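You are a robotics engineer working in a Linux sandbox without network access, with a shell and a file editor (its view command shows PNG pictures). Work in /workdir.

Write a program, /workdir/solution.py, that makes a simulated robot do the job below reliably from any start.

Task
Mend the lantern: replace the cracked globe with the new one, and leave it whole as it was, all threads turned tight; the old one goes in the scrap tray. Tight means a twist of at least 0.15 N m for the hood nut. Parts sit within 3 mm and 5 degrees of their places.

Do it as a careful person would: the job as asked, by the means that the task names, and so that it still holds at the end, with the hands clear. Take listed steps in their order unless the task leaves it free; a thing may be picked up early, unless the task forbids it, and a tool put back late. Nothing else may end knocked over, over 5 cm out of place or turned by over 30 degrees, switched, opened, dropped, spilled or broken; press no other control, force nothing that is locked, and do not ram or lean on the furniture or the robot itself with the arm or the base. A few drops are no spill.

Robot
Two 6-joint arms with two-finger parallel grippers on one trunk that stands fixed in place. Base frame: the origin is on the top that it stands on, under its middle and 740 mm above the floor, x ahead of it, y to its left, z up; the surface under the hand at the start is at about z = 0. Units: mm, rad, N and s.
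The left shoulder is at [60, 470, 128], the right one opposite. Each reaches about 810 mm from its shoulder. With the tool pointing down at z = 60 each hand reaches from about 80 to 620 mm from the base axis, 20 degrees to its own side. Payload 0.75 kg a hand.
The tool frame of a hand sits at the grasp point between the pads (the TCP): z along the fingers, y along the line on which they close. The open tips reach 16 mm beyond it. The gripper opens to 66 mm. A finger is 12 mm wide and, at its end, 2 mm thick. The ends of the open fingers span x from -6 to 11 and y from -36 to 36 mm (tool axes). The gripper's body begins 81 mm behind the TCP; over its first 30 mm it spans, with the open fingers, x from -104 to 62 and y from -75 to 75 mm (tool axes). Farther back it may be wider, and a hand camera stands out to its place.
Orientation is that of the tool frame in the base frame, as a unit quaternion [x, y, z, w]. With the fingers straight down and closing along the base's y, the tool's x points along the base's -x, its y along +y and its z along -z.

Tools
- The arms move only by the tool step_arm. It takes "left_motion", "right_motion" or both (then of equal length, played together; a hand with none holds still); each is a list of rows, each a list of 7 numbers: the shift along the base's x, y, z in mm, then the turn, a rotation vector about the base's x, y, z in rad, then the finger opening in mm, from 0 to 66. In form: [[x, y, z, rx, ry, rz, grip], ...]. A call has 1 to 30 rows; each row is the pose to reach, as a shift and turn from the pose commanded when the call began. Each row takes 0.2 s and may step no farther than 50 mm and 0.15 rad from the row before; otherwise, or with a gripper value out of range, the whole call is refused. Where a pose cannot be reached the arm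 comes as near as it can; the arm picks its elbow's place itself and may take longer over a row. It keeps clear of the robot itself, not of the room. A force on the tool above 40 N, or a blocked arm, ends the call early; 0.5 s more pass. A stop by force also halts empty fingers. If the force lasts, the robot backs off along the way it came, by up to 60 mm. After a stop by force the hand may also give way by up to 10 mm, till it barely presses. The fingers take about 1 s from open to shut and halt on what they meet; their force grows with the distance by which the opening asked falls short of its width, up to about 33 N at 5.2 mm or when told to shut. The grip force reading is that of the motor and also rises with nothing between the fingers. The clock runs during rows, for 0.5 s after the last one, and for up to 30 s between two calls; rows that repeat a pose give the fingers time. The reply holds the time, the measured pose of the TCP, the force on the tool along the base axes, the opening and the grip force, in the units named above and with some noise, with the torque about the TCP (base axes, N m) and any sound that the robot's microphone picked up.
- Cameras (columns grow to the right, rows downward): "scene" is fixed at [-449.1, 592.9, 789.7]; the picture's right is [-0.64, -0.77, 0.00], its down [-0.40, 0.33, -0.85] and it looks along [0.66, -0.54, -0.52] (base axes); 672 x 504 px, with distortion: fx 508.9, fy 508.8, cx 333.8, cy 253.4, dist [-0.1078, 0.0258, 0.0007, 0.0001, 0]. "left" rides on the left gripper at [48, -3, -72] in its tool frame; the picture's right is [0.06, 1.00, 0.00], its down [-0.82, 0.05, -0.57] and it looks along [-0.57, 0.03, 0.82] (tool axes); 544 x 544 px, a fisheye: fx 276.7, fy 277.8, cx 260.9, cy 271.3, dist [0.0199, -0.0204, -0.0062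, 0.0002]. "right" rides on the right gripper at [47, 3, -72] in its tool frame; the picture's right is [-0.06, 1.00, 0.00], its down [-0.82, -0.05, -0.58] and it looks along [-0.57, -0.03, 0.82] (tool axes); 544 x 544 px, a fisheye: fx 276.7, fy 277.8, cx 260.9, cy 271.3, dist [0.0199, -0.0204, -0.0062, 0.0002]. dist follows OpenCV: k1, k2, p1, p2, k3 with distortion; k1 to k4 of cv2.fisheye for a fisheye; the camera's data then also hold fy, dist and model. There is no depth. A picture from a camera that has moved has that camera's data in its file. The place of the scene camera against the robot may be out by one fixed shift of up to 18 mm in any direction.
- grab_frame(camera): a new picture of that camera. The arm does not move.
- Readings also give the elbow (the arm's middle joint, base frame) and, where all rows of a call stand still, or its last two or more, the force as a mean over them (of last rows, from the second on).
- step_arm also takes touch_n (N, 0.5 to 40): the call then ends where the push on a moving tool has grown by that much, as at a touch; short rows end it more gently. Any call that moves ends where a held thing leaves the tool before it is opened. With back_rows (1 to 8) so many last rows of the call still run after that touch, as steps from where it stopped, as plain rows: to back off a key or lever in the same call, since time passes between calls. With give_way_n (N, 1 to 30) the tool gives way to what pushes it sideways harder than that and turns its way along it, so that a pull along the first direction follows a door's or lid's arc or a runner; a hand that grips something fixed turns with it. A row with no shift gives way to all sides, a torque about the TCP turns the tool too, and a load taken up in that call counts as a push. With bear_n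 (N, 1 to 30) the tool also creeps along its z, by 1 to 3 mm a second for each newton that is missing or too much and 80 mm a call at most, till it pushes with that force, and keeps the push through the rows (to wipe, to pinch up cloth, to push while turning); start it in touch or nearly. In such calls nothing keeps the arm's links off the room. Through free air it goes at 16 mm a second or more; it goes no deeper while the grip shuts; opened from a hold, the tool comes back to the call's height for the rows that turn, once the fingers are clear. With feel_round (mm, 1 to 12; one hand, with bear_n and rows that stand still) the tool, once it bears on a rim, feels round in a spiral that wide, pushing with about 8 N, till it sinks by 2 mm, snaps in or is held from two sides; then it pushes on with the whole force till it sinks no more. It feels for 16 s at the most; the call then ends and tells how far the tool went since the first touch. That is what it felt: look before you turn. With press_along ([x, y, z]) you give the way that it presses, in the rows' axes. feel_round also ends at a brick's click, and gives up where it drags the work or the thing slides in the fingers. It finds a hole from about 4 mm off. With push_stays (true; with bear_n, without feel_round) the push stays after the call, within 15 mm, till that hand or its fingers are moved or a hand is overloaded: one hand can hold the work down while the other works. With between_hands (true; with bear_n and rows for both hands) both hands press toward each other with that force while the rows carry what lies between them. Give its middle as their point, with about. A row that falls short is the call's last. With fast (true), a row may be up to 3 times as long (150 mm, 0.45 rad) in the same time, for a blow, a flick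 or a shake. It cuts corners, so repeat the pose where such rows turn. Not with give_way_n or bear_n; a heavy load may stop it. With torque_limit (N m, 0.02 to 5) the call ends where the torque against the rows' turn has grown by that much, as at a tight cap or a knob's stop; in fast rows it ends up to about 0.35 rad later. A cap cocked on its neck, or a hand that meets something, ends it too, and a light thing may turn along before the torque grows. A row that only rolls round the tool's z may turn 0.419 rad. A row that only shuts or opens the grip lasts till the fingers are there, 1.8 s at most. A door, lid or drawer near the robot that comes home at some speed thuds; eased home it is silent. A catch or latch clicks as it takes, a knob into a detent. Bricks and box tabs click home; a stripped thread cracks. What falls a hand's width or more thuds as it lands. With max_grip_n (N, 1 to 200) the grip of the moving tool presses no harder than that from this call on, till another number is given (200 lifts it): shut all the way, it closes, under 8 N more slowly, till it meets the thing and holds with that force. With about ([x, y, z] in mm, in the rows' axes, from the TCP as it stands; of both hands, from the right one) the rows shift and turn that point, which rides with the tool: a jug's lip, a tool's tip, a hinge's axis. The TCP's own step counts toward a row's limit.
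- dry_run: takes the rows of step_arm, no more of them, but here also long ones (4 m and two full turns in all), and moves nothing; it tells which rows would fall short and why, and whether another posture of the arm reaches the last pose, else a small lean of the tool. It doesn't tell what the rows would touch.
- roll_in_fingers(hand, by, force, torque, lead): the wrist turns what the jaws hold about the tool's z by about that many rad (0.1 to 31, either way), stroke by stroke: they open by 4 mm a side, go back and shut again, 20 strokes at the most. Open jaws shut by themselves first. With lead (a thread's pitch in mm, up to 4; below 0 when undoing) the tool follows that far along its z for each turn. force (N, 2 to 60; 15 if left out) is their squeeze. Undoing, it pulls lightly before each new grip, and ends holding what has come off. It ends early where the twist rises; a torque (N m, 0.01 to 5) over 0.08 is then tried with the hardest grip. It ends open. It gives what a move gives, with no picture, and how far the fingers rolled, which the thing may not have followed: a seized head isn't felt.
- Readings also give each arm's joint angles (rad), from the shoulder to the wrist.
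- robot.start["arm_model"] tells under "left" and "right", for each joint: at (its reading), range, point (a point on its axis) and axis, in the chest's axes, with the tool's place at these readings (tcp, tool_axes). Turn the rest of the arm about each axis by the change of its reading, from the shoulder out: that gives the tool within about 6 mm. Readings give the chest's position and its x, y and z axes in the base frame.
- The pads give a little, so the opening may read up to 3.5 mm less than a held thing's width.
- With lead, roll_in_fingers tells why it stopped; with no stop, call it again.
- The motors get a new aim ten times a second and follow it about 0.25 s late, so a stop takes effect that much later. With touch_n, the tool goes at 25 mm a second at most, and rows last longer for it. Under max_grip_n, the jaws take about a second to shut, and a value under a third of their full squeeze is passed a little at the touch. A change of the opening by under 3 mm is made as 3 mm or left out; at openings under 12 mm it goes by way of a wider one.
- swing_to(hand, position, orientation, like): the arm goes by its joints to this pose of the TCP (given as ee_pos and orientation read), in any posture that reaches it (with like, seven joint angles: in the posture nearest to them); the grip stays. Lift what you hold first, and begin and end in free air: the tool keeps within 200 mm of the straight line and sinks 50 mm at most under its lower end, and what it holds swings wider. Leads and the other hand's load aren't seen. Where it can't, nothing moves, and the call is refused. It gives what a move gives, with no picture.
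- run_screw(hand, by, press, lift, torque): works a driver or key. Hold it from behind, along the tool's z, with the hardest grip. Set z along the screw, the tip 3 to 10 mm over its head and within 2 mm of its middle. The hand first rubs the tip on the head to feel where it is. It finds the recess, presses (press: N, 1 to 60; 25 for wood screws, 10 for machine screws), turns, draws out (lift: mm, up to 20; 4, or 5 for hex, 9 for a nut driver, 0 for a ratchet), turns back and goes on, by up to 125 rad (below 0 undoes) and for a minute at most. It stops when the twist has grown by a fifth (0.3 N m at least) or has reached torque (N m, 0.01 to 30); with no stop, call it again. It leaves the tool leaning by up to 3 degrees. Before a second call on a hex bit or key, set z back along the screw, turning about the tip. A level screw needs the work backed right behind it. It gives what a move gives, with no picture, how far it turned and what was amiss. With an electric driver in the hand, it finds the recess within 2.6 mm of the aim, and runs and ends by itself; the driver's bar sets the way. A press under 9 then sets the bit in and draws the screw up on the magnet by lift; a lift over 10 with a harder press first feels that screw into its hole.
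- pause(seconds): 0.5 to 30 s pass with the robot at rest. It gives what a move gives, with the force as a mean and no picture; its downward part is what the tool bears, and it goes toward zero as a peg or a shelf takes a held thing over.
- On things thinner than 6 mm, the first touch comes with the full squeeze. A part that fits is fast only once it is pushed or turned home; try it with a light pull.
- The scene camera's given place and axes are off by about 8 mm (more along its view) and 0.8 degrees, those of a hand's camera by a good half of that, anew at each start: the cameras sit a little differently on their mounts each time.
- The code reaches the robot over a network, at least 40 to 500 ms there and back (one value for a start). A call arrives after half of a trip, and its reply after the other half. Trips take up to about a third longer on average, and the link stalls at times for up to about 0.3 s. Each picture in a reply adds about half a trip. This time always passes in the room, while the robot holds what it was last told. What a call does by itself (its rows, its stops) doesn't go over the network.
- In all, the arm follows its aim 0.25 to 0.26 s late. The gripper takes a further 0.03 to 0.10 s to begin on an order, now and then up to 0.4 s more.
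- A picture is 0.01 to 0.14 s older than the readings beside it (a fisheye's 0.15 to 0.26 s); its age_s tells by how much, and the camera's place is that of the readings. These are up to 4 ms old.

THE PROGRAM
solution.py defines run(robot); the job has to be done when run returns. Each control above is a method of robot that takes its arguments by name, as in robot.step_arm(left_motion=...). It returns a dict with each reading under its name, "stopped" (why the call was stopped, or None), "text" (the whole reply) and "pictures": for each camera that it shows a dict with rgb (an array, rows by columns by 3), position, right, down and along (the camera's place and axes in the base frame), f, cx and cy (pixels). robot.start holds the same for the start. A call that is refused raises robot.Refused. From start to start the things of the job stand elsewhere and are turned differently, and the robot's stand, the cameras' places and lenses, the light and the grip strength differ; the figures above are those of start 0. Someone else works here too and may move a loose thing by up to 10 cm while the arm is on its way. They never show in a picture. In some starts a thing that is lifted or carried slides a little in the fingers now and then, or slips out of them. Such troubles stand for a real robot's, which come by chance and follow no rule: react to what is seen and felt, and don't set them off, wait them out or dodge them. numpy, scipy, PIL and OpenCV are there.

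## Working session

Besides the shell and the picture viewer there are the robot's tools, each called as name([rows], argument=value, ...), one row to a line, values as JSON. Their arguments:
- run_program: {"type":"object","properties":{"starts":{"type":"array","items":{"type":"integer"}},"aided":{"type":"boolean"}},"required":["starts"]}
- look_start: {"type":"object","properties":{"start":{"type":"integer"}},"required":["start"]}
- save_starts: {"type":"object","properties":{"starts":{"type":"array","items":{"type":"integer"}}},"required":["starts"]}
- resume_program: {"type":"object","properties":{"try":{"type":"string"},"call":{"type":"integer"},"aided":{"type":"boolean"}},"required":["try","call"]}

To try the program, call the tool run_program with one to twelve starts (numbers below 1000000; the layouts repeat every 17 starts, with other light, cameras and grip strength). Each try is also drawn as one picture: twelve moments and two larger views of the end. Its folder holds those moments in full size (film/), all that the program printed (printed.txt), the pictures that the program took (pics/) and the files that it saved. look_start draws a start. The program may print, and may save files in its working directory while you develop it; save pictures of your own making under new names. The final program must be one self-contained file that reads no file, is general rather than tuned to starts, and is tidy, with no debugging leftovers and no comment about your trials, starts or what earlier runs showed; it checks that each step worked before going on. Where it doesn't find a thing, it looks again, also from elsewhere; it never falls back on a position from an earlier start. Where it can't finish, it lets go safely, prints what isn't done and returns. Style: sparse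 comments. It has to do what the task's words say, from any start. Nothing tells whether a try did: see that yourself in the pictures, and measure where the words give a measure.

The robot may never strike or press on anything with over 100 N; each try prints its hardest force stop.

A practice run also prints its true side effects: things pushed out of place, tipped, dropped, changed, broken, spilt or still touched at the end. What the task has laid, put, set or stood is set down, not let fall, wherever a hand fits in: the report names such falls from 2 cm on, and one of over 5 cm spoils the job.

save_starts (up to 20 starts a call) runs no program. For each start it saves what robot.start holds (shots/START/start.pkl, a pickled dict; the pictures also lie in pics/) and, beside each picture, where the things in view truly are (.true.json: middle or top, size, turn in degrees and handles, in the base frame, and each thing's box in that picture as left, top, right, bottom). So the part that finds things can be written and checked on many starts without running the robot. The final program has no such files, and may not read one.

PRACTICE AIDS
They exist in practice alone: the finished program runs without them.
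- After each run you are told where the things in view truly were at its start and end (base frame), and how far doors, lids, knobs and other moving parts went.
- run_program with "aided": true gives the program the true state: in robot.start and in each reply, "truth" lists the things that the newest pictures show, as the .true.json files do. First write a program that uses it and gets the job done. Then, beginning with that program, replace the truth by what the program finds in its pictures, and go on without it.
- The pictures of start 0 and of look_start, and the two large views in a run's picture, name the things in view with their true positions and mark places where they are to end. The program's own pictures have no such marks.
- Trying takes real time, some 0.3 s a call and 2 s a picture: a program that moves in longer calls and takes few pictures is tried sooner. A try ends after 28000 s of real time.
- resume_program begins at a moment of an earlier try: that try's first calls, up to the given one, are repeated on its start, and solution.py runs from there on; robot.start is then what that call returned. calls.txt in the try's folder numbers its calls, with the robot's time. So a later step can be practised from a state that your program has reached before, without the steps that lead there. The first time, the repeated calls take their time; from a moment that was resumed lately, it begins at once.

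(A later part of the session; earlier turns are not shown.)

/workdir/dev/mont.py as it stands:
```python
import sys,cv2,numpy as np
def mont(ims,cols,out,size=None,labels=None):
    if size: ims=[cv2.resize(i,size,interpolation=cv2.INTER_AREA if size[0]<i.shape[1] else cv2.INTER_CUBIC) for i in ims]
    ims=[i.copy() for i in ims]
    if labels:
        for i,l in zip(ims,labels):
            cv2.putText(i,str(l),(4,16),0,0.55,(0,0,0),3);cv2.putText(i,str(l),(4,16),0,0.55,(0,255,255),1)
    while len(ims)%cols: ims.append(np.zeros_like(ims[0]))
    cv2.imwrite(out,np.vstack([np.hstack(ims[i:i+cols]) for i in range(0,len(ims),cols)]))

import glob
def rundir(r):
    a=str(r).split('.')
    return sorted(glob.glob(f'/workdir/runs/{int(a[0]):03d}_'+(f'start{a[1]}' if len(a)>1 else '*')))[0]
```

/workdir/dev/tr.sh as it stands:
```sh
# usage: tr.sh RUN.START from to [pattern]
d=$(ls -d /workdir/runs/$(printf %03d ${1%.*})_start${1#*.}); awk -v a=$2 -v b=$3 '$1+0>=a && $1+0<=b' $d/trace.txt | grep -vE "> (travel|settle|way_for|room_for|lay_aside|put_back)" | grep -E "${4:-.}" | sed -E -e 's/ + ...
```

```bash
cd /workdir; cp -r src dev/src_026; for s in 37 43 41 34 38; do echo == $s; grep -E "!!|CK" runs/026_start$s/trace.txt | cut -c1-200 | head -30; done; grep -h "seated \|there" runs/026_start*/trace.txt | grep -v ">" | sed -E 's/ +/ /g' | sort -k2,3
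```

```text
== 37
   0.0 next_step CK 0 survey 
  35.2 next_step CK 14 unscrew 
 227.0 next_step CK 139 lay_aside (nut)
 252.1    !! step_arm stopped in row 13 (right hand): the held thing left the tool; the commanded pose is now the measured one None
 252.1    !! text heard: thud, thud, thud
 252.1    !! TROUBLE the nut slipped out of the right hand
 253.6  !! text heard: thud, thud, thud
 257.9 next_step CK 158 retrieve (nut)
 266.5    !! step_arm stopped in row 22 (right hand): the force on the tool passed its limit at 44 N (the readings are from after the stop); the commanded pose is now the measured one None
 266.5    !! TROUBLE the right arm was stopped: stopped in row 22 (right hand): the force on the tool passed its limit at 44 N (the readings are from after the stop); the commanded pose is now the mea
 272.9 next_step CK 164 retrieve (nut)
 408.8  !! TROUBLE the nut is not in sight
 413.5 next_step CK 228 retrieve (nut)
 499.2  !! TROUBLE the nut is not in sight
 503.9 next_step CK 280 retrieve (nut)
 589.8  !! TROUBLE the nut is not in sight
 594.6 next_step CK 332 retrieve (nut)
 680.5  !! TROUBLE the nut is not in sight
 685.6 next_step CK 384 retrieve (nut)
 771.0  !! TROUBLE the nut is not in sight
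 775.9 next_step CK 436 retrieve (nut)
 861.6  !! TROUBLE the nut is not in sight
 867.0 next_step CK 488 retrieve (nut)
 952.6  !! TROUBLE the nut is not in sight
 957.5 next_step CK 540 retrieve (nut)
1043.7  !! TROUBLE the nut is not in sight
1048.4 next_step CK 592 retrieve (nut)
1133.9  !! TROUBLE the nut is not in sight
1138.7 next_step CK 644 retrieve (nut)
1224.2  !! TROUBLE the nut is not in sight
== 43
   0.0 next_step CK 0 survey 
  35.6 next_step CK 14 unscrew 
 228.6 next_step CK 130 lay_aside (nut)
 250.3     !! step_arm stopped in row 4 (right hand): the held thing left the tool; the commanded pose is now the measured one None
 250.3     !! TROUBLE the nut slipped out of the right hand
 258.1 next_step CK 145 retrieve (nut)
 361.1    !! text left hand out of reach, approached as far as the arm can: row 27 (row 27: the arm would meet the robot's body; short by 5.0 mm and 0.0 rad)
 388.2    !! text right hand out of reach, approached as far as the arm can: row 15 (row 15: the arm would meet the robot's body; short by 4.0 mm and 0.0 rad)
 412.1  !! TROUBLE the nut is not in sight
 422.9 next_step CK 213 retrieve (nut)
 548.4  !! TROUBLE the nut is not in sight
 558.8 next_step CK 275 retrieve (nut)
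 711.2  !! TROUBLE the nut is not in sight
 721.6 next_step CK 344 retrieve (nut)
 885.4  !! TROUBLE the nut is not in sight
 896.0 next_step CK 416 retrieve (nut)
1032.5  !! TROUBLE the nut is not in sight
1042.9 next_step CK 480 retrieve (nut)
1195.8  !! TROUBLE the nut is not in sight
1206.4 next_step CK 549 retrieve (nut)
1318.5  !! TROUBLE the nut is not in sight
1328.8 next_step CK 607 retrieve (nut)
1455.1  !! TROUBLE the nut is not in sight
1465.5 next_step CK 669 retrieve (nut)
1590.8  !! TROUBLE the nut is not in sight
1601.5 next_step CK 731 retrieve (nut)
1750.4  !! TROUBLE the nut is not in sight
1761.1 next_step CK 799 retrieve (nut)
1911.8  !! TROUBLE the nut is not in sight
== 41
   0.0 next_step CK 0 survey 
  38.5 next_step CK 14 unscrew 
 234.2 next_step CK 118 lay_aside (nut)
 279.4   !! step_arm stopped in row 3 (right hand): the force on the tool passed its limit at 42 N (the readings are from after the stop); the commanded pose is now the measured one None
 279.4   !! TROUBLE the right arm was stopped: stopped in row 3 (right hand): the force on the tool passed its limit at 42 N (the readings are from after the stop); the commanded pose is now the measu
 289.6 next_step CK 146 lay_aside (nut)
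 326.8 next_step CK 164 lay_aside (hood)
 359.2     !! step_arm stopped in row 4 (right hand): the held thing left the tool; the commanded pose is now the measured one None
 359.2     !! TROUBLE the hood slipped out of the right hand
 366.9 next_step CK 182 retrieve (hood)
 395.6 next_step CK 197 lay_aside (hood)
 400.2    !! step_arm stopped in row 13 (right hand): the held thing left the tool; the commanded pose is now the measured one None
 400.2    !! text heard: thud
 400.2    !! TROUBLE the hood slipped out of the right hand
 408.4 next_step CK 201 retrieve (hood)
 456.2 next_step CK 222 scrap_old_globe 
 536.1  !! TROUBLE the cracked globe is not seen in the tray
 546.8 next_step CK 267 retrieve (cracked globe)
 554.7 next_step CK 271 fit (new globe)
 654.1 next_step CK 322 fit (hood)
 737.3 next_step CK 366 fit (nut)
 818.0 next_step CK 410 screw_on 
1005.0 next_step CK 516 carry_back 
1041.5 next_step CK 533 None 
== 34
   0.0 next_step CK 0 survey 
  33.2 next_step CK 14 unscrew 
 199.9 next_step CK 121 lay_aside (nut)
 251.4 next_step CK 155 lay_aside (hood)
 310.2 next_step CK 191 scrap_old_globe 
 380.8 next_step CK 233 scrap_old_globe 
 392.4    !! TROUBLE the cracked globe is no longer where it was
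 399.0 next_step CK 238 retrieve (cracked globe)
 437.6 next_step CK 258 scrap_old_globe 
 439.4    !! TROUBLE the cracked globe is no longer where it was
 446.1 next_step CK 262 retrieve (cracked globe)
 556.6 next_step CK 313 scrap_old_globe 
 568.2    !! TROUBLE the cracked globe is no longer where it was
 575.0 next_step CK 318 retrieve (cracked globe)
 613.6 next_step CK 338 scrap_old_globe 
 615.7    !! TROUBLE the cracked globe is no longer where it was
 622.4 next_step CK 342 retrieve (cracked globe)
 652.2 next_step CK 355 scrap_old_globe 
 663.9    !! TROUBLE the cracked globe is no longer where it was
 670.6 next_step CK 360 retrieve (cracked globe)
 700.8 next_step CK 373 scrap_old_globe 
 712.6    !! TROUBLE the cracked globe is no longer where it was
 719.2 next_step CK 378 retrieve (cracked globe)
 742.8 next_step CK 390 scrap_old_globe 
 744.6    !! TROUBLE the cracked globe is no longer where it was
 751.2 next_step CK 394 retrieve (cracked globe)
 854.1 next_step CK 440 scrap_old_globe 
 865.7    !! TROUBLE the cracked globe is no longer where it was
 872.3 next_step CK 445 retrieve (cracked globe)
 902.5 next_step CK 458 scrap_old_globe 
== 38
   0.0 next_step CK 0 survey 
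  35.3 next_step CK 14 unscrew 
 236.4 next_step CK 138 lay_aside (nut)
 291.1 next_step CK 172 lay_aside (hood)
 350.9 next_step CK 207 scrap_old_globe 
 432.3 next_step CK 256 fit (new globe)
 451.9     !! TROUBLE the new globe is no longer where it was
 458.1 next_step CK 267 retrieve (new globe)
 464.1 next_step CK 271 fit (new globe)
 572.7    !! TROUBLE the lantern does not stay in place
 575.7 next_step CK 321 fit (new globe)
 628.0 next_step CK 358 fit (hood)
 714.8 next_step CK 409 fit (nut)
 767.6 next_step CK 445 screw_on 
 954.1 next_step CK 576 carry_back 
 980.1 next_step CK 590 None 
 515.2 seated hood [-0.8 -1.3 2.4] [ 0.2 -0.1] [1.0, 0.0]
 524.8 seated hood [0. 0.4 1.9] [-0. -0.6] [1.0, 0.0]
 551.1 seated hood [-0.5 -1.7 1.3] [ 0.1 -0.3] [1.0, 0.0]
 606.8 seated hood [ 0.5 -1.4 2.5] [-0.1 -0.4] [0.99, 0.0]
 651.0 seated hood [-1.3 -1.2 2.7] [-0.8 -0.7] [1.0, 0.0]
 665.0 seated hood [-0.4 -1.4 2.6] [-0.4 -0.4] [1.0, 0.0]
 698.1 seated hood [ 0.9 -0.8 1.5] [-0.3 -0.7] [0.94, 0.0]
 714.8 seated hood [-0.3 -0.3 1.4] [-0.5 0.4] [1.0, 0.0]
 737.3 seated hood [ 0.8 -0.6 3. ] [-0.3 -0.3] [1.0, 0.0]
 446.1 seated new globe [ 2.5 2.1 -3.3] [-0.8 -0.4] [0.56, 0.76]
 460.1 seated new globe [ 1.8 0.6 -3.7] [-0.7 -0.6] [0.5, 0.8]
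 472.7 seated new globe [ 0. 0.6 -3. ] [-1.1 -0.7] [0.6, 0.77]
 525.4 seated new globe [-0.3 1.9 -3.1] [-0.7 -0.8] [0.36, 0.79]
 527.8 seated new globe [ 1.7 2.4 -3.2] [-0.9 -0.4] [0.4, 0.77]
 566.6 seated new globe [ 1.7 0. -4. ] [-0.7 0.3] [0.58, 0.67]
 581.3 seated new globe [ 2.6 1.7 -3.8] [-0.7 -0.7] [0.58, 0.75]
 628.0 seated new globe [-1.2 0.9 -2.4] [-0.4 -0.2] [0.49, 0.74]
 654.1 seated new globe [ 1.2 -2.3 -3.4] [-0.3 0.5] [0.52, 0.81]
 581.6 seated nut [-1.7 -2.1 0.8] [0. 0.8] [0.21]
 613.8 seated nut [-0.9 -1.7 0.8] [-1.8 -0.3] [0.41]
 621.2 seated nut [-1. -3.8 1. ] [-1.1 0.7] [0.31]
 739.6 seated nut [-1.9 -2.2 4.6] [0.9 1.8] [0.18]
 741.8 seated nut [-0.4 -0.6 0.8] [-0.2 0.3] [0.25]
 742.8 seated nut [-0.2 -2.3 1.9] [0.2 0.7] [0.25]
 743.1 seated nut [-0.2 -0.3 5.2] [1.4 1.8] [0.17]
 767.6 seated nut [-1.2 1.2 -0.1] [-0. -0.3] [0.43]
 771.8 seated nut [-1.1 -1.6 6.8] [0.7 2.6] [0.15]
 806.1 seated nut [-2. -1.7 0.6] [-1. -0.6] [0.46]
 807.4 seated nut [-0.9 -1.2 8.4] [1.2 2.6] [0.15]
 818.0 seated nut [ 0.3 -2.7 6.2] [0.4 2.3] [0.15]
 923.2 seated nut [-0.2 -0.5 5. ] [1.3 1.7] [0.16]
 929.5 seated nut [-0.4 -1.3 4.5] [1. 1.7] [0.16]
 937.0 seated nut [0.2 0.5 5.6] [1.3 1.9] [0.16]
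 954.1 seated nut [ 0. -0.3 5.4] [ 0.8 -2.1] [0.17]
 973.3 seated nut [-0.5 -1.5 4.3] [1.1 1.9] [0.16]
1005.0 seated nut [-1. 0.5 6.5] [-0.2 2.6] [0.17]
 355.6 there 0.0
 414.4 there 0.0
 536.1 there 0.0
 435.4 there 0.09407603740692139
 383.1 there 0.36437810262044273
 476.4 there 0.40171550114949545
 376.6 there 0.5844065348307291
 432.3 there 0.5964297612508138
 438.8 there 0.9160645802815756
```

View /workdir/runs/026_start37/film.png

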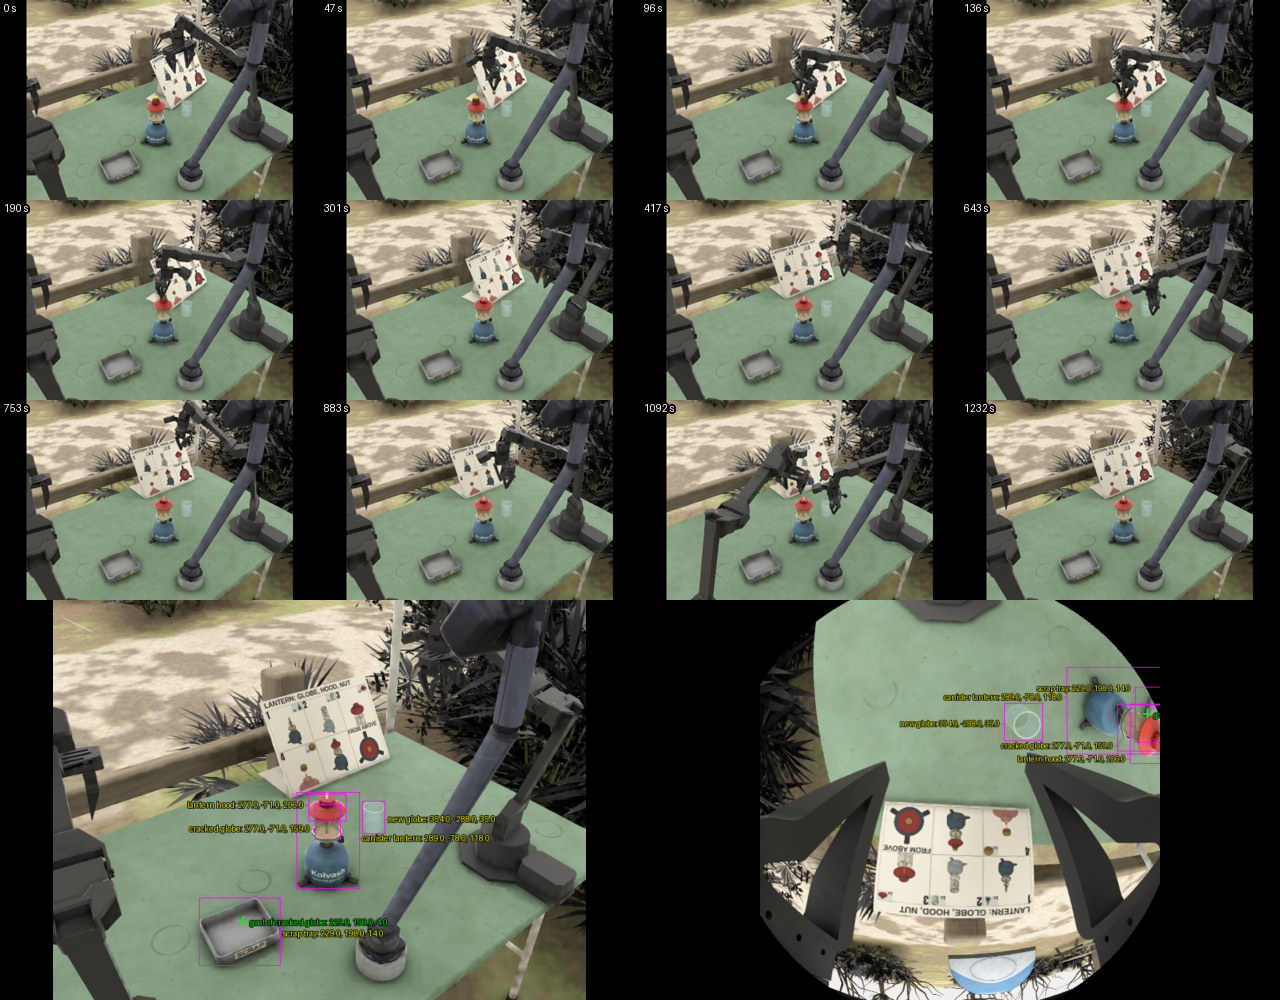

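```bash
cd /workdir && F=1 W=220 bash dev/tr.sh 26.37 227 275; echo; F=1 W=220 bash dev/tr.sh 26.43 236 275
```

```text
 227.0 roll r [270.3 -66.9 243.] t0 off [0.4 -0.8 0.6] rot [-0.1 -0.5 0.3] trim [3.3 -0.6 -7.7] gap 56.2 F [-0.4, -2.8, 0.0] Tz 0.07
 227.0 next_step CK 139 lay_aside (nut)
 227.0 room_for [216. -228. 0.]
 227.0 > take nut ([216. -228. 0.]) 
 227.0 way_for (R,0.24)
 227.0 > lift_off nut R 0.24 
 228.1 open r [270.3 -66.9 243.] t0 off [-0. -0.2 0.6] rot [0.1 -0.4 -0.1] trim [3.3 -0.6 -7.7] gap 46.1 F [-1.3, -1.7, -0.4] Tz 0.03
 228.1 > face_lantern R (0,0,274.00) 0.24 
 230.2 r [272.7 -67.3 289.] t14 off [3.6 1.2 -5.9] rot [0.1 0.2 -0.2] trim [3.3 -0.6 -7.7] gap 46.1 F [4.3, 9.3, 5.6] Tz -0.01
 232.2 r [272.7 -67.3 274.] t14 off [3.2 1.1 -7.] rot [0.2 -0. -0.] trim [3.3 -0.6 -7.7] gap 46.1 F [3.8, 8.9, 4.3] Tz -0.1
 234.3 r [272.7 -67.3 274.] t14 off [0.5 1.2 -1.2] rot [0.1 0. -0.1] trim [0.4 -1.4 -2.8] gap 46.1 F [4.4, 9.0, 5.0] Tz -0.03
 236.3 r [272.7 -67.3 274.] t14 off [0. -0. -1.2] rot [0. 0.4 -0.] trim [-0. -2.4 -1.9] gap 46.1 F [4.3, 9.8, 4.5] Tz -0.03
 236.3 find v21 HOODED_KIND Fit([273.3 -71.1 0.8] tilt[-0.2 0.5] [1. 0.84 0.] n163)
 236.3 take_bearing r slack [1.6 -2.3 -1.] rise -5.2 lantern [272.4 -69.1] true [277.0, -71.0, 159.0] tilt 0
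 239.2 r [272.4 -69.1 274.] t14 off [0.1 -0.2 -0.9] rot [-0.1 0.1 -0.1] trim [-0. -2.4 -1.9] gap 46.1 F [4.6, 9.0, 4.1] Tz 0.01
 239.2 find v22 HOODED_KIND Fit([273.1 -70.5 0.1] tilt[-0.2 0.3] [1. 0.84 0.] n163)
 239.2 take_bearing r slack [1.5 -2.3 -0.9] rise -5.2 lantern [272.4 -69.1] true [277.0, -71.0, 159.0] tilt 0
 241.8 r [272.4 -69.1 251.] t14 off [-0.5 -0.6 -1.5] rot [0.1 0. -0.3] trim [-0. -2.4 -1.9] gap 46.1 F [4.5, 8.6, 3.3] Tz -0.05
 242.9 r [272.4 -69.1 249.5] t14 off [-0.9 -0.8 -2.3] rot [0.1 0. -0.3] trim [-0. -2.4 -1.9] gap 46.1 F [2.3, 5.4, 0.2] Tz -0.08
 244.5 shut r [272.4 -69.1 249.5] t14 off [-1. -1.1 -2.2] rot [-0.1 0. -0.2] trim [-0. -2.4 -1.9] gap 23.8 F [1.5, 6.7, 0.8] Tz -0.05
 244.5 > draw 271.20 
 246.2 r [272.4 -69.1 259.5] t14 off [-2. -1. 0.] rot [-0.2 -0.1 -0.2] trim [2. -2.4 -1.9] gap 23.8 F [-3.2, -4.5, -4.3] Tz -0.06
 247.6 r [272.4 -69.1 271.2] t14 off [-1.3 -1.1 3.6] rot [-0.2 -0.5 -0.2] trim [3.5 -2.4 -1.9] gap 23.8 F [-3.6, -7.0, -5.7] Tz 0.06
 247.6 check_hold v23 Fit([272.8 -70.7 255.6] tilt[-1.4 -2.9] [0.65] n31) hold [4.7 0.1 18.6] [-11.2 -0.3 -56.2]
 247.6 > lantern_hangs R 
 247.6 room_for [240. -236. 0.]
 247.6 > set_down R [240. -236. 0.] 
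 252.1 !! step_arm stopped in row 13 (right hand): the held thing left the tool; the commanded pose is now the measured one None
 252.1 !! text heard: thud, thud, thud
 252.1 !! TROUBLE the nut slipped out of the right hand
 252.1 > back_off R 
 252.1 > lose nut [241.4 -238.5 275.] 
 253.6 !! text heard: thud, thud, thud
 253.6 open r [241.9 -237.9 294.2] t12 r-0.01 off [-0.1 -0.1 0.] rot [-0.2 0. -0.] trim [-0. -2.4 -1.9] gap 46.4 F [0.9, 1.4, 1.2] Tz -0.02
 253.6 > park R 
 257.1 r [307.6 -435.2 360.] t0 off [-0.6 -0.9 11.8] rot [-0.3 -1.4 0.2] trim [-0. -2.4 -1.9] gap 46.4 F [-5.0, 0.4, -7.5] Tz -0.01
 257.1 > back_off L 
 257.1 open l [307.6 435.2 360.] t0 off [2.7 -1.6 6.3] rot [0.1 1. -0.4] trim [0. 0. 0.] gap 65.9 F [5.4, -2.8, 5.8] Tz 0.01
 257.1 > park L 
 257.9 l [307.6 435.2 360.] t0 off [0.4 -0.3 7.] rot [0.2 0.8 -0.] trim [0. 0. 0.] gap 65.9 F [-0.6, -0.1, 0.0] Tz -0.01
 257.9 next_step CK 158 retrieve (nut)
 257.9 > retrieve nut 
 261.0 r [229.1 -254.3 305.] t0 off [-0.1 -3.9 12.1] rot [-0.4 -1.9 -0.7] trim [-0. -2.4 -1.9] gap 46.4 F [0.2, 0.1, 2.7] Tz -0.13
 261.0 find v25 NUT_KIND Fit([528.2 -306.8 -0.5] tilt[0.6 0.1] [1.] n20)
 261.0 find_fallen v25 NUT_KIND Fit([528.2 -306.8 -0.5] tilt[0.6 0.1] [1.] n20) [0. 0. 1.]
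 261.0 > inspect nut [528.3 -306.8 0.] 
 261.0 open r [229.1 -254.3 305.] t0 off [-0.1 -3.9 12.1] rot [-0.4 -1.9 -0.7] trim [-0. -2.4 -1.9] gap 46.4 F [0.2, 0.1, 2.7] Tz -0.13
 266.5 !! step_arm stopped in row 22 (right hand): the force on the tool passed its limit at 44 N (the readings are from after the stop); the commanded pose is now the measured one None
 266.5 !! TROUBLE the right arm was stopped: stopped in row 22 (right hand): the force on the tool passed its limit at 44 N (the readings are from after the stop); the commanded pose is now the measured one
 266.5 > back_off R 
 267.6 open r [529.7 -306.3 152.7] t6 r0.02 off [-0.3 -0.1 0.2] rot [-0.4 -0. -0.2] trim [-0. -2.4 -1.9] gap 65.9 F [-1.2, -1.0, 1.1] Tz -0.02
 267.6 > park R 
 272.1 r [307.6 -435.2 360.] t0 off [6.1 -1.7 17.3] rot [0. -2.3 -0.3] trim [-0. -2.4 -1.9] gap 65.9 F [5.4, 1.4, 5.4] Tz -0.1
 272.1 > back_off L 
 272.1 open l [307.6 435.2 360.] t0 off [0.4 -0.3 7.] rot [0.2 0.8 -0.] trim [0. 0. 0.] gap 65.9 F [-0.6, -0.1, 0.0] Tz -0.01
 272.1 > park L 
 272.9 l [307.6 435.2 360.] t0 off [0.4 -0.3 7.] rot [0.2 0.8 -0.] trim [0. 0. 0.] gap 65.9 F [-0.1, 0.3, -0.9] Tz -0.03
 272.9 next_step CK 164 retrieve (nut)
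 272.9 > retrieve nut 

 238.0 r [157.6 -92.2 274.] t0 off [0.2 1.2 -0.4] rot [-0.1 0.2 0.] trim [-1.8 -1.5 -3.1] gap 45.9 F [2.0, 10.9, 5.4] Tz 0.12
 240.1 r [157.6 -92.2 274.] t0 off [-0.4 0.1 -0.8] rot [-0.1 -0.2 -0.1] trim [-2. -2.5 -2.8] gap 45.9 F [1.7, 10.4, 4.8] Tz -0.05
 240.1 find v18 HOODED_KIND Fit([159.7 -96.2 -0.2] tilt[-0.5 0.8] [1. 0.88 0.] n152)
 240.1 take_bearing r slack [-0.7 -1. 1.2] rise -2.1 lantern [157.8 -93.1] true [158.0, -88.0, 159.0] tilt 0
 243.1 r [157.6 -92.2 251.] t0 off [-1.5 -1.1 0.2] rot [-0.1 -0.2 -0.3] trim [-2. -2.5 -2.8] gap 45.9 F [2.5, 9.9, 4.7] Tz 0.07
 244.2 r [157.6 -92.2 247.8] t0 off [-1.9 -1.2 -0.2] rot [-0.1 -0.2 -0.3] trim [-2. -2.5 -2.8] gap 45.9 F [3.1, 11.1, 4.7] Tz 0.02
 246.2 shut r [157.6 -92.2 247.8] t0 off [-2.6 -1.1 -0.2] rot [0.2 -0. -0.4] trim [-2. -2.5 -2.8] gap 23.2 F [0.3, 4.3, 0.5] Tz -0.1
 246.2 > draw 271.59 
 248.2 r [157.6 -92.2 257.8] t0 off [-4. -0.9 1.1] rot [0.2 -0. -0.3] trim [-0. -2.5 -2.8] gap 23.2 F [-1.9, -7.6, -5.9] Tz -0.02
 250.3 !! step_arm stopped in row 4 (right hand): the held thing left the tool; the commanded pose is now the measured one None
 250.3 !! TROUBLE the nut slipped out of the right hand
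 250.3 > back_off R 
 250.3 > lose nut [159.6 -92.8 253.7] 
 252.3 open r [159.3 -93.9 273.3] t0 off [0.1 -0.3 0.] rot [-0.1 0. -0.] trim [3.1 -2.5 -2.8] gap 46.2 F [0.1, -2.3, -1.3] Tz 0.04
 252.3 > draw 273.29 
 252.3 > park R 
 257.1 r [307.3 -435.1 360.] t0 off [7.7 -2. 13.9] rot [0.2 -1.9 -0.3] trim [3.1 -2.5 -2.8] gap 46.2 F [6.8, 1.5, 5.6] Tz -0.04
 257.1 > back_off L 
 257.1 open l [307.3 435.3 360.] t0 off [2.7 -2.1 5.3] rot [-0. 1. -0.] trim [0. 0. 0.] gap 65.9 F [5.1, -3.1, 5.3] Tz 0.09
 257.1 > park L 
 258.1 l [307.3 435.3 360.] t0 off [0.2 -1. 6.] rot [-0.1 0.9 -0.] trim [0. 0. 0.] gap 65.9 F [0.8, -0.4, 0.5] Tz 0.0
 258.1 next_step CK 145 retrieve (nut)
 258.1 > retrieve nut 
 258.1 > take_perched nut 
 258.1 way_for (R,0.00)
 258.1 open r [307.3 -435.1 360.] t0 off [7.7 -2. 13.9] rot [0.2 -1.9 -0.3] trim [3.1 -2.5 -2.8] gap 46.2 F [6.8, 1.5, 5.6] Tz -0.04
 262.3 r [150.2 -122.1 305.] t0 off [3.2 -4.3 9.2] rot [0.2 -1.8 -0.7] trim [3.1 -2.5 -2.8] gap 46.2 F [-0.7, -3.8, -3.1] Tz -0.01
 264.1 r [154.5 -112.2 305.] t0 off [2.7 -2.8 11.] rot [0.2 -1.6 -0.3] trim [3.1 -2.5 -2.8] gap 46.2 F [-2.6, -8.3, -6.4] Tz 0.04
 264.1 find v20 NUT_KIND Fit([509.4 -287. 1.2] tilt[0.1 -0.6] [1.] n24)
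 264.1 find_fallen v20 NUT_KIND Fit([509.4 -287. 1.2] tilt[0.1 -0.6] [1.] n24) [0. -0. 1.]
 264.1 > inspect nut [509.4 -287.1 0.] 
 264.1 open r [154.5 -112.2 305.] t0 off [2.7 -2.8 11.] rot [0.2 -1.6 -0.3] trim [3.1 -2.5 -2.8] gap 46.2 F [-2.6, -8.3, -6.4] Tz 0.04
 270.6 r [509.4 -287.1 95.] t0 off [8.7 1. 58.6] rot [0.9 -8.1 -1.6] trim [3.1 -2.5 -2.8] gap 44.8 F [-4.0, 0.2, 38.3] Tz -0.71
 270.6 find v21 NUT_KIND None
 270.6 find_fallen v21 NUT_KIND None None
```

```bash
cd /workdir && F=1 W=220 bash dev/tr.sh 26.41 255 292; echo; F=1 W=220 bash dev/tr.sh 26.41 345 425
```

```text
 259.5 r [8. -238.2 70.5] t3 off [-2.2 -0.5 -6.9] rot [-0.1 -0.7 -0.4] trim [-2.1 -1.4 -1.5] gap 23.5 F [0.2, 1.7, 3.8] Tz -0.01
 259.5 check_hold v21 Fit([8.8 -238. 43.2] tilt[-0.5 -0.4] [0.88] n43) hold [-0.9 -0.3 20.5] [-3.3 0.4 -57.2]
 262.6 r [8.2 -238.1 36.4] t3 off [-2.3 0.5 -6.7] rot [-0.2 -1.2 -0.1] trim [-2.1 -1.4 -1.5] gap 23.5 F [-0.3, 1.2, 3.1] Tz 0.05
 264.9 r [8.2 -238.1 36.4] t3 off [-0.1 -0.5 -2.2] rot [0. -0. 0.1] trim [0. -1.8 3.2] gap 23.5 F [-0.1, 0.4, 2.6] Tz 0.06
 266.7 r [8.2 -238.1 32.4] t3 off [-0.3 -0.3 -1.5] rot [0.1 0.1 0.1] trim [0. -1.8 3.2] gap 23.5 F [-0.3, 1.7, 3.0] Tz 0.02
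 268.3 r [8.2 -238.1 29.4] t3 off [-0.1 -0.4 -1.5] rot [0.1 0.1 0.1] trim [0. -1.8 3.2] gap 23.5 F [-1.3, 1.1, 2.6] Tz 0.05
 269.8 r [8.2 -238.1 26.4] t3 off [-1. -0.7 -1.6] rot [0.1 0.1 0.] trim [0. -1.8 3.2] gap 23.5 F [-1.7, 1.7, 3.2] Tz 0.06
 271.4 r [8.2 -238.1 23.4] t3 off [-0.9 -0.7 -1.9] rot [-0. 0.2 -0.2] trim [0. -1.8 3.2] gap 23.5 F [-1.1, 1.1, 3.5] Tz -0.03
 272.9 r [8.2 -238.1 20.4] t3 off [0.1 -0.4 -1.1] rot [0.3 -0.3 -0.] trim [0. -1.8 3.2] gap 23.4 F [-1.8, 1.1, 9.8] Tz -0.08
 274.5 r [8.2 -238.1 17.4] t3 off [1.3 -0.5 0.3] rot [0.3 -0.5 -0.1] trim [0. -1.8 3.2] gap 23.2 F [-0.4, -2.1, 14.8] Tz -0.11
 276.1 r [8.2 -238.1 14.4] t3 off [1.9 -0.7 1.] rot [0.3 -0.5 -0.1] trim [0. -1.8 3.2] gap 23.2 F [-2.4, -1.4, 15.6] Tz -0.15
 277.6 r [8.2 -238.1 11.4] t3 off [2.5 -0.3 1.7] rot [0.2 -0.8 0.] trim [0. -1.8 3.2] gap 23.2 F [-1.5, -3.2, 22.3] Tz -0.11
 279.4 !! step_arm stopped in row 3 (right hand): the force on the tool passed its limit at 42 N (the readings are from after the stop); the commanded pose is now the measured one None
 279.4 !! TROUBLE the right arm was stopped: stopped in row 3 (right hand): the force on the tool passed its limit at 42 N (the readings are from after the stop); the commanded pose is now the measured one
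 279.4 > back_off R 
 279.4 > park R 
 288.4 r [307.5 -435.2 360.] t0 off [-0.2 3.1 14.] rot [0. -0.1 0.6] trim [0. -1.8 3.2] gap 23.1 F [-5.3, 0.6, -8.1] Tz 0.02
 288.4 > back_off L 
 288.4 open l [307.5 435.2 360.] t0 off [2.4 -2.4 6.3] rot [0.1 1.2 -0.3] trim [0. 0. 0.] gap 65.9 F [5.8, -1.4, 6.1] Tz -0.08
 288.4 > park L 
 289.6 l [307.5 435.2 360.] t0 off [0.1 -0.4 7.1] rot [0.2 1. 0.3] trim [0. 0. 0.] gap 65.9 F [0.2, -0.5, -0.1] Tz -0.01
 289.6 next_step CK 146 lay_aside (nut)
 289.6 room_for [8. -236. 0.]
 289.6 > take nut ([8. -236. 0.]) 
 289.6 room_for [8. -236. 0.]
 289.6 > set_down R [8. -236. 0.] 

 345.5 r [154.9 -148.1 248.] t0 off [0.2 -0.6 -0.6] rot [0.1 0.4 -0.2] trim [-4.8 -3.4 -6.4] gap 58.1 F [0.8, 8.4, 3.0] Tz -0.13
 345.5 find v24 HOODED_KIND Fit([154.4 -148. -0.2] tilt[-0.1 0.1] [1. 1. 0.] n182)
 345.5 take_bearing r slack [0.5 2.4 -0.5] rise -3.5 lantern [154.1 -147.5] true [152.0, -152.0, 159.0] tilt 0
 348.9 r [154.9 -148.1 226.] t0 off [-0.3 -0.8 -0.5] rot [0.1 0.4 -0.1] trim [-4.8 -3.4 -6.4] gap 58.1 F [2.0, 7.0, 3.2] Tz -0.01
 350.3 r [154.9 -148.1 223.5] t0 off [-0.7 -0.8 -1.4] rot [0.1 0.5 -0.1] trim [-4.8 -3.4 -6.4] gap 58.1 F [1.0, 8.0, 3.1] Tz -0.01
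 352.6 shut r [154.9 -148.1 223.5] t0 off [-1.1 -0.5 -1.4] rot [0.1 0.3 -0.4] trim [-4.8 -3.4 -6.4] gap 34.4 F [0.9, 5.2, 1.3] Tz 0.0
 352.6 > draw 284.17 
 354.8 r [154.9 -148.1 233.5] t0 off [-2.4 -0.5 -3.2] rot [0.1 0.5 -0.4] trim [-2.8 -3.4 -6.4] gap 34.4 F [-2.4, -4.0, -5.4] Tz -0.04
 356.9 r [154.9 -148.1 253.5] t0 off [-0.8 -0.7 -1.1] rot [0.1 0.3 -0.3] trim [-0.9 -3.4 -6.4] gap 34.4 F [-2.8, -6.8, -4.5] Tz -0.06
 359.2 !! step_arm stopped in row 4 (right hand): the held thing left the tool; the commanded pose is now the measured one None
 359.2 !! TROUBLE the hood slipped out of the right hand
 359.2 > back_off R 
 359.2 > lose hood [157.4 -145.8 251.3] 
 361.0 open r [156.9 -147. 283.5] t-0 r-0.00 off [-0.2 0.2 0.] rot [-0.2 0. 0.] trim [-0.3 -3.4 -6.4] gap 45.9 F [-0.1, -0.7, -0.8] Tz 0.03
 361.0 > draw 283.47 
 361.0 > park R 
 365.8 r [307.5 -435.2 360.] t0 off [2.6 -2.5 6.6] rot [0.1 -0.4 0.1] trim [-0.3 -3.4 -6.4] gap 45.9 F [1.1, 1.5, 1.2] Tz -0.01
 365.8 > back_off L 
 365.8 open l [307.5 435.2 360.] t0 off [0.1 -0.4 7.1] rot [0.2 1. 0.3] trim [0. 0. 0.] gap 65.9 F [0.2, -0.5, -0.1] Tz -0.01
 365.8 > park L 
 366.9 l [307.5 435.2 360.] t0 off [0.1 -0.4 7.1] rot [0.2 0.8 0.3] trim [0. 0. 0.] gap 65.9 F [0.2, 0.0, 0.2] Tz 0.02
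 366.9 next_step CK 182 retrieve (hood)
 366.9 > retrieve hood 
 366.9 > take_perched hood 
 366.9 way_for (R,0.00)
 368.3 open r [307.5 -435.2 360.] t0 off [1.6 -3.2 6.7] rot [-0.1 -0.1 -0.2] trim [-0.3 -3.4 -6.4] gap 58.0 F [0.3, -0.1, -2.6] Tz 0.07
 372.7 r [145.7 -176.3 305.] t0 off [-0.9 -3.9 9.4] rot [0.2 -0.6 -0.6] trim [-0.3 -3.4 -6.4] gap 58.0 F [1.7, -1.4, 1.7] Tz 0.04
 372.7 > seize R hood Fit([154.9 -148. 189.5] tilt[-0.3 -0.6] [0.98 0.] n100) 0.00 
 375.2 r [154.7 -148.4 260.5] t0 off [-0.7 -3.2 9.5] rot [0.2 -0.7 -0.4] trim [-0.3 -3.4 -6.4] gap 58.0 F [0.4, 0.6, 3.3] Tz 0.04
 377.6 r [154.7 -148.4 245.5] t0 off [0.8 -1.5 3.6] rot [0.1 -0.1 -0.1] trim [-0.3 -3.4 -6.4] gap 58.0 F [2.1, 8.7, 2.9] Tz -0.01
 380.0 r [154.7 -148.4 245.5] t0 off [-0.3 0.3 0.8] rot [-0.1 -0.1 0.3] trim [-1. -2.2 -8.9] gap 58.0 F [1.4, 7.2, 4.0] Tz 0.05
 382.7 r [154.7 -148.4 226.] t0 off [-0.3 -0.6 1.4] rot [-0. -0.1 0.] trim [-1. -2.2 -8.9] gap 58.0 F [1.2, 6.2, 2.6] Tz 0.07
 384.0 r [154.7 -148.4 221.6] t0 off [-0.3 -1.2 1.8] rot [-0. -0.1 -0.] trim [-1. -2.2 -8.9] gap 58.0 F [1.4, 5.8, 3.2] Tz 0.01
 386.2 shut r [154.7 -148.4 221.6] t0 off [-0.5 -1.1 0.7] rot [0.1 -0.2 -0.] trim [-1. -2.2 -8.9] gap 34.6 F [0.0, 5.1, 2.3] Tz -0.09
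 389.2 r [154.7 -148.4 261.6] t0 off [-3.5 -1.3 -0.8] rot [-0. 0.2 -0.] trim [-1. -2.2 -8.9] gap 33.6 F [-1.0, -4.4, -5.1] Tz -0.05
 389.2 check_hold v27 Fit([156.3 -147.8 220.9] tilt[-0.4 0.4] [0.98 0.] n102) hold [-4.6 -0. 40.] [-0.1 0.5 -57.3]
 389.2 > draw 291.95 
 392.0 r [154.7 -148.4 271.6] t0 off [-0.8 -1.3 0.8] rot [-0.1 -0.1 -0.1] trim [1. -2.2 -8.9] gap 33.6 F [-1.9, -7.1, -5.9] Tz -0.08
 394.2 r [154.7 -148.4 291.6] t0 off [-0.2 -1.1 1.9] rot [0. 0.3 0.] trim [1.7 -2.2 -8.9] gap 33.6 F [-2.7, -6.6, -6.9] Tz 0.09
 395.6 r [154.7 -148.4 292.] t0 off [-0.2 -1.1 1.8] rot [0. 0.3 0.] trim [1.8 -2.2 -8.9] gap 33.6 F [-1.4, -5.7, -6.5] Tz 0.06
 395.6 next_step CK 197 lay_aside (hood)
 395.6 room_for [256. -36. 0.]
 395.6 > take hood ([256. -36. 0.]) 
 395.6 room_for [256. -36. 0.]
 395.6 > set_down R [256. -36. 0.] 
 400.2 !! step_arm stopped in row 13 (right hand): the held thing left the tool; the commanded pose is now the measured one None
 400.2 !! text heard: thud
 400.2 !! TROUBLE the hood slipped out of the right hand
 400.2 > back_off R 
 400.2 > lose hood [258. -29.6 192.3] 
 402.0 open r [254.3 -37.8 231.5] t6 off [-0.1 -0.4 -0.1] rot [-0. 0.1 0.] trim [-1. -2.2 -8.9] gap 46.3 F [2.0, 5.7, 3.6] Tz 0.01
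 402.0 > park R 
 407.2 r [307.5 -435.2 360.] t0 off [3. -0.9 11.2] rot [-0.3 -0.9 0.1] trim [-1. -2.2 -8.9] gap 46.3 F [5.0, 2.7, 5.8] Tz -0.02
 407.2 > back_off L 
 407.2 open l [307.5 435.2 360.] t0 off [0.1 -0.4 7.1] rot [0.2 0.8 0.3] trim [0. 0. 0.] gap 65.9 F [0.2, 0.0, 0.2] Tz 0.02
 407.2 > park L 
 408.4 l [307.5 435.2 360.] t0 off [0.1 -0.4 7.1] rot [0.2 0.8 0.3] trim [0. 0. 0.] gap 65.9 F [-0.3, 0.2, 0.1] Tz 0.0
 408.4 next_step CK 201 retrieve (hood)
 408.4 > retrieve hood 
 412.8 r [249.8 -47.8 305.] t8 off [-1.5 -3.8 10.2] rot [-0.1 0.1 -0.4] trim [-1. -2.2 -8.9] gap 46.3 F [-4.5, -12.4, -9.3] Tz 0.08
 412.8 find v28 HOOD_KIND Fit([250.7 -117.1 -5.] tilt[-0.1 1.8] [0.98 0.] n56)
 412.8 find_fallen v28 HOOD_KIND Fit([250.7 -117.1 -5.] tilt[-0.1 1.8] [0.98 0.] n56) [-0. 0. 1.]
 412.8 > inspect hood [250.6 -116.6 0.] 
 412.8 > carry_lantern [-50.1 31.5 0.] 
 412.8 open r [249.8 -47.8 305.] t8 off [-1.5 -3.8 10.2] rot [-0.1 0.1 -0.4] trim [-1. -2.2 -8.9] gap 46.3 F [-4.5, -12.4, -9.3] Tz 0.08
 412.8 > face_lantern R (-70,0,292) 0 5 
 416.6 r [134.5 -214.7 307.] t0 off [1.4 -3.6 7.5] rot [-0.2 -0.6 -0.6] trim [-1. -2.2 -8.9] gap 46.3 F [3.7, 6.3, 4.8] Tz 0.04
 419.0 r [134.5 -214.7 292.] t0 off [0.9 -0.9 7.8] rot [-0.1 -0.2 -0.1] trim [-1. -2.2 -8.9] gap 46.3 F [1.5, 6.3, 4.5] Tz 0.02
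 421.4 r [134.5 -214.7 292.] t0 off [-1.2 0.2 1.6] rot [-0.3 -0.1 0.3] trim [-1.7 -1.4 -14.3] gap 46.3 F [0.8, 6.4, 4.7] Tz 0.0
 421.4 find v29 SOOTY_KIND Fit([156.3 -149.9 -1.4] tilt[-0.1 0.6] [0.93 0.88 0.79 0.66] n138)
 421.4 take_bearing r slack [0.2 2.6 -0.8] rise -3.0 lantern [155.3 -147.1] true [153.0, -152.0, 159.0] tilt 0
 424.6 r [155.3 -147.1 275.] t0 off [-4.7 -0.6 0.6] rot [-0.2 0. 0.2] trim [-1.7 -1.4 -14.3] gap 46.3 F [-2.7, -6.7, -4.8] Tz 0.09
 424.6 > face_lantern R (0,0,239.00) 0.00 
```

```bash
cd /workdir && cat dev/w.py | head -40; W=200 bash dev/tr.sh 26.34 375 460 "find|TROUBLE|inspect|pick_up"; W=200 bash dev/tr.sh 26.38 500 580 "find|TROUBLE|bearing|face_lantern|check_hold"
```

```text
exec(open('/workdir/dev/off.py').read()); exec(compile(open('/workdir/src/c_job.py').read(),'c_job','exec'))
class Run:
    def __init__(s,r):
        s.dir=rundir(r); L=pickle.load(open(s.dir+'/log.pkl','rb')); s.V=L['views']; s.start=L['start']; s.n=len(s.V)
    def view(s,i):
        d=s.V[i]; a=Arm(Stub(s.start),d['side']); a.reading=d['reading']; a.gap=d['gap']; a.mount=d['mount']; a.slack=d['slack']; a.rise=d['rise']; a.gains=d['gains']
        v=View(a,dict(rgb=cv2.imread(f'{s.dir}/im/{i:03d}.png')[:,:,::-1])); v.d=d; return v
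    def pic(s,i,k=1,crop=None):
        v=s.view(i); F=v.d['fits']; best={}
        for n,g,a,f in F:
            if n not in best or f[3]>best[n][3]: best[n]=f
        im=draw(v,[(globals()[n],Fit(*f)) for n,f in best.items() if f[3]>0 and n in globals()],k)
        if crop: x,y,w=[c*k for c in crop]; im=im[y:y+w,x:x+w]
        return im
if __name__=='__main__' and len(sys.argv)>2 and sys.argv[0].endswith('w.py'):
    items=[]
    for a in sys.argv[2:]:
        r,idx=a.split(':'); R=Run(r); items+=[(R,i%R.n,f'{r}:{i%R.n}') for i in np.atleast_1d(eval(idx)) if i<R.n]
    o=[int(x) for x in sys.argv[1].split(',')]
    mont([R.pic(i,2,o[2:] or None) for R,i,_ in items],o[0],'/workdir/view/a.png',size=(o[1],o[1]),labels=[l for *_,l in items])
 380.8 > pick_up cracked globe L 0.38 
 392.4 find v31 OLD_KIND None
 392.4 !! TROUBLE the cracked globe is no longer where it was
 403.1 find v32 OLD_KIND Fit([401. 4.5 -2.9] tilt[-2.3 2.3] [0.73] n40)
 403.1 find_fallen v32 OLD_KIND Fit([401. 4.5 -2.9] tilt[-2.3 2.3] [0.73] n40) [-0. 0. 1.]
 403.1 > inspect cracked globe [399.6 5.9 0.] 
 406.7 find v33 OLD_KIND None
 406.7 find_fallen v33 OLD_KIND None None
 410.4 find v34 OLD_KIND Fit([395.3 4.2 -6.1] tilt[-1. 3.7] [0.79] n42)
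 410.4 find_fallen v34 OLD_KIND Fit([395.3 4.2 -6.1] tilt[-1. 3.7] [0.79] n42) [-0. 0.1 1.]
 410.4 > inspect cracked globe [394.7 6.5 0.] 
 414.3 find v35 OLD_KIND None
 414.3 find_fallen v35 OLD_KIND None None
 418.3 find v36 OLD_KIND Fit([405.4 -0.7 -7.4] tilt[-2.3 2.1] [0.91] n48)
 418.3 find_fallen v36 OLD_KIND Fit([405.4 -0.7 -7.4] tilt[-2.3 2.1] [0.91] n48) [-0. 0. 1.]
 418.3 > inspect cracked globe [404. 0.6 0.] 
 422.4 find v37 OLD_KIND None
 422.4 find_fallen v37 OLD_KIND None None
 426.0 find v38 OLD_KIND Fit([396.3 5.2 -6.2] tilt[-0.3 3.9] [0.78] n43)
 426.0 find_fallen v38 OLD_KIND Fit([396.3 5.2 -6.2] tilt[-0.3 3.9] [0.78] n43) [-0. 0.1 1.]
 426.0 > inspect cracked globe [396.1 7.5 0.] 
 429.9 find v39 OLD_KIND None
 429.9 find_fallen v39 OLD_KIND None None
 433.5 find v40 OLD_KIND Fit([406. 0.3 -9.3] tilt[-2.6 1.2] [0.76] n42)
 433.5 find_fallen v40 OLD_KIND Fit([406. 0.3 -9.3] tilt[-2.6 1.2] [0.76] n42) [-0. 0. 1.]
 433.5 > inspect cracked globe [404.4 1. 0.] 
 437.6 find v41 OLD_KIND Fit([400.9 3. -2.3] tilt[-3.2 4.] [0.68] n73)
 437.6 find_fallen v41 OLD_KIND Fit([400.9 3. -2.3] tilt[-3.2 4.] [0.68] n73) [-0.1 0.1 1.]
 437.6 > pick_up cracked globe L 0.38 
 439.4 find v42 OLD_KIND None
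 439.4 !! TROUBLE the cracked globe is no longer where it was
 450.1 find v43 OLD_KIND Fit([401.4 3.4 -5.9] tilt[-3.1 2.9] [0.72] n39)
 450.1 find_fallen v43 OLD_KIND Fit([401.4 3.4 -5.9] tilt[-3.1 2.9] [0.72] n39) [-0.1 0.1 1.]
 450.1 > inspect cracked globe [399.6 5.2 0.] 
 453.6 find v44 OLD_KIND None
 453.6 find_fallen v44 OLD_KIND None None
 457.6 find v45 OLD_KIND Fit([394.9 3.3 -10.1] tilt[-0.2 2.4] [0.83] n44)
 457.6 find_fallen v45 OLD_KIND Fit([394.9 3.3 -10.1] tilt[-0.2 2.4] [0.83] n44) [-0. 0. 1.]
 457.6 > inspect cracked globe [394.8 4.7 0.] 
 502.0 find v46 BARE_KIND None
 507.6 find v47 BARE_KIND Fit([285.6 73.7 1.] tilt[-1.6 3.7] [0.79 0.46 0.] n29)
 507.6 take_bearing r slack [-2.1 -1.5 -1.2] rise -4.0 lantern [278.3 85.] true [460.0, 256.0, 39.0] tilt 0
 515.0 find v48 BARE_KIND None
 520.6 find v49 BARE_KIND Fit([278.6 79.5 5.5] tilt[-0.8 1.8] [0.91 0.64 0.] n27)
 520.6 take_bearing r slack [-2.1 -1.4 -1.1] rise -4.9 lantern [277.9 85.3] true [460.0, 256.0, 39.0] tilt 0
 528.0 find v50 BARE_KIND None
 533.6 find v51 BARE_KIND Fit([280.1 79.5 5.7] tilt[-0.2 1.2] [0.95 0.6 0.] n25)
 533.6 take_bearing r slack [-2.1 -1.3 -1.1] rise -5.7 lantern [278. 85.2] true [460.0, 256.0, 39.0] tilt 0
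 541.1 find v52 BARE_KIND None
 546.7 find v53 BARE_KIND Fit([280.2 75.3 8.] tilt[-0.8 1.3] [0.9 0.5 0.] n24)
 546.7 take_bearing r slack [-2. -1.2 -0.9] rise -6.6 lantern [278.8 84.4] true [460.0, 256.0, 39.0] tilt 0
 554.1 find v54 BARE_KIND None
 559.7 find v55 BARE_KIND Fit([280. 76.6 6.7] tilt[-0.1 2.3] [0.91 0.55 0.] n27)
 559.7 take_bearing r slack [-2.1 -1. -0.9] rise -7.7 lantern [278.5 84.7] true [460.0, 256.0, 39.0] tilt 0
 567.2 find v56 BARE_KIND None
 572.7 find v57 BARE_KIND Fit([280.2 85.6 5.2] tilt[0.7 -5.6] [0.9 0.5 0.] n26)
 572.7 take_bearing r slack [-2. -1.6 -0.9] rise -6.1 lantern [283.4 70.4] true [460.0, 256.0, 39.0] tilt 0
 572.7 !! TROUBLE the lantern does not stay in place
 575.7 > face_lantern R (0,0,301.34) 0.68 3 
```

```bash
cd /workdir && python3 dev/w.py 3,480 26.34:31,33,41 26.38:46,47,58 && cat dev/off.py; grep -n "lantern \[" runs/026_start38/trace.txt | sed -E 's/ +/ /g' | sed -n '22,42p' | cut -c1-140
```

```text
import sys,glob,json,pickle,time; sys.path.insert(0,'/workdir/dev')
from mont import *
for f in ('a_see','b_arm'): exec(compile(open(f'/workdir/src/{f}.py').read(),f,'exec'))
np.set_printoptions(precision=2, suppress=True, linewidth=200)
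class Stub:
    Refused=KeyError
    def __init__(s,start): s.start=start
def shot(s): return pickle.load(open(f'/workdir/shots/{s}/start.pkl','rb'))
def truths(s):
    T={}
    for c in('scene','left','right'):
        for o in json.load(open(f'/workdir/shots/{s}/pics/000_{c}.true.json'))['things']: T.setdefault(o['name'],np.array(o.get('centre',o.get('top')),float))
    return T
def loadlog(r):
    L=pickle.load(open(rundir(r)+'/log.pkl','rb'))
    for d in L:
        for p in (d.get('pictures') or {}).values():
            if isinstance(p['rgb'],str): p['rgb']=cv2.imread(rundir(r)+'/'+p['rgb'])[:,:,::-1].copy()
    return L
def draw(v,items,k=2,mask=False):
    im=cv2.resize(v.image.clip(0,255).astype(np.uint8)[:,:,::-1],None,fx=k,fy=k,interpolation=cv2.INTER_CUBIC)
    if mask: im[cv2.resize(v.clear,None,fx=k,fy=k)==0,0]=120
    for pieces,place in items:
        for one in pieces:
            if one.colour is None: continue
            sp,_=v.visible_outline(one,pieces,place)
            for p in v.pixels(sp): cv2.circle(im,tuple((((p+.5)*k-.5)*16).astype(int).tolist()),14,(255,0,255),-1,cv2.LINE_AA,4)
    return im
249: 283.3 touch_down True foot [249.3 233.2 -3.1] lantern [289.9 71. ]
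273: 300.5 take_bearing l slack [-0.5 1.6 0.1] rise -5.1 lantern [289.6 70.9] true [291.0, 70.0, 159.0] tilt 0
282: 311.6 take_bearing l slack [-0.5 1.5 -0. ] rise -4.2 lantern [289.6 71.3] true [291.0, 70.0, 159.0] tilt 0
307: 341.6 touch_down True foot [127.8 120.6 -0.9] lantern [289.6 71.3]
330: 360.4 take_bearing l slack [-0.7 1.5 0. ] rise -3.4 lantern [290.4 70.3] true [290.0, 70.0, 159.0] tilt 0
339: 369.3 take_bearing l slack [-0.6 1.7 0. ] rise -1.0 lantern [290.4 71.7] true [290.0, 70.0, 159.0] tilt 0
343: 372.4 take_bearing l slack [-0.5 1.7 0. ] rise -2.9 lantern [290.1 72.3] true [290.0, 70.0, 159.0] tilt 0
350: 381.6 take_bearing l slack [-0.5 1.7 0. ] rise -1.8 lantern [290.3 71.7] true [290.0, 70.0, 159.0] tilt 0
382: 423.0 touch_down True foot [461.5 257.5 3.1] lantern [290.3 71.7]
487: 507.6 take_bearing r slack [-2.1 -1.5 -1.2] rise -4.0 lantern [278.3 85. ] true [460.0, 256.0, 39.0] tilt 0
497: 520.6 take_bearing r slack [-2.1 -1.4 -1.1] rise -4.9 lantern [277.9 85.3] true [460.0, 256.0, 39.0] tilt 0
507: 533.6 take_bearing r slack [-2.1 -1.3 -1.1] rise -5.7 lantern [278. 85.2] true [460.0, 256.0, 39.0] tilt 0
517: 546.7 take_bearing r slack [-2. -1.2 -0.9] rise -6.6 lantern [278.8 84.4] true [460.0, 256.0, 39.0] tilt 0
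527: 559.7 take_bearing r slack [-2.1 -1. -0.9] rise -7.7 lantern [278.5 84.7] true [460.0, 256.0, 39.0] tilt 0
537: 572.7 take_bearing r slack [-2. -1.6 -0.9] rise -6.1 lantern [283.4 70.4] true [460.0, 256.0, 39.0] tilt 0
558: 582.7 take_bearing r slack [ 1.2 -1.3 -0.4] rise -1.7 lantern [288. 60.7] true [460.0, 256.0, 39.0] tilt 0
563: 587.3 take_bearing r slack [ 1.1 -1.2 -0.5] rise -1.7 lantern [288.5 61. ] true [460.0, 256.0, 39.0] tilt 0
576: 600.2 take_bearing r slack [-0.1 -1.1 -0.9] rise -3.7 lantern [292.5 64.1] true [460.0, 256.0, 39.0] tilt 0
582: 605.4 take_bearing r slack [-0.5 -1.1 -0.9] rise -2.7 lantern [292.5 64.5] true [460.0, 256.0, 39.0] tilt 0
591: 616.9 touch_down True foot [293.6 64.3 123.4] lantern [292.5 64.5]
638: 669.2 take_bearing l slack [-0.5 1.5 0.2] rise -1.7 lantern [289.8 70.4] true [460.0, 256.0, 39.0] tilt 0
```

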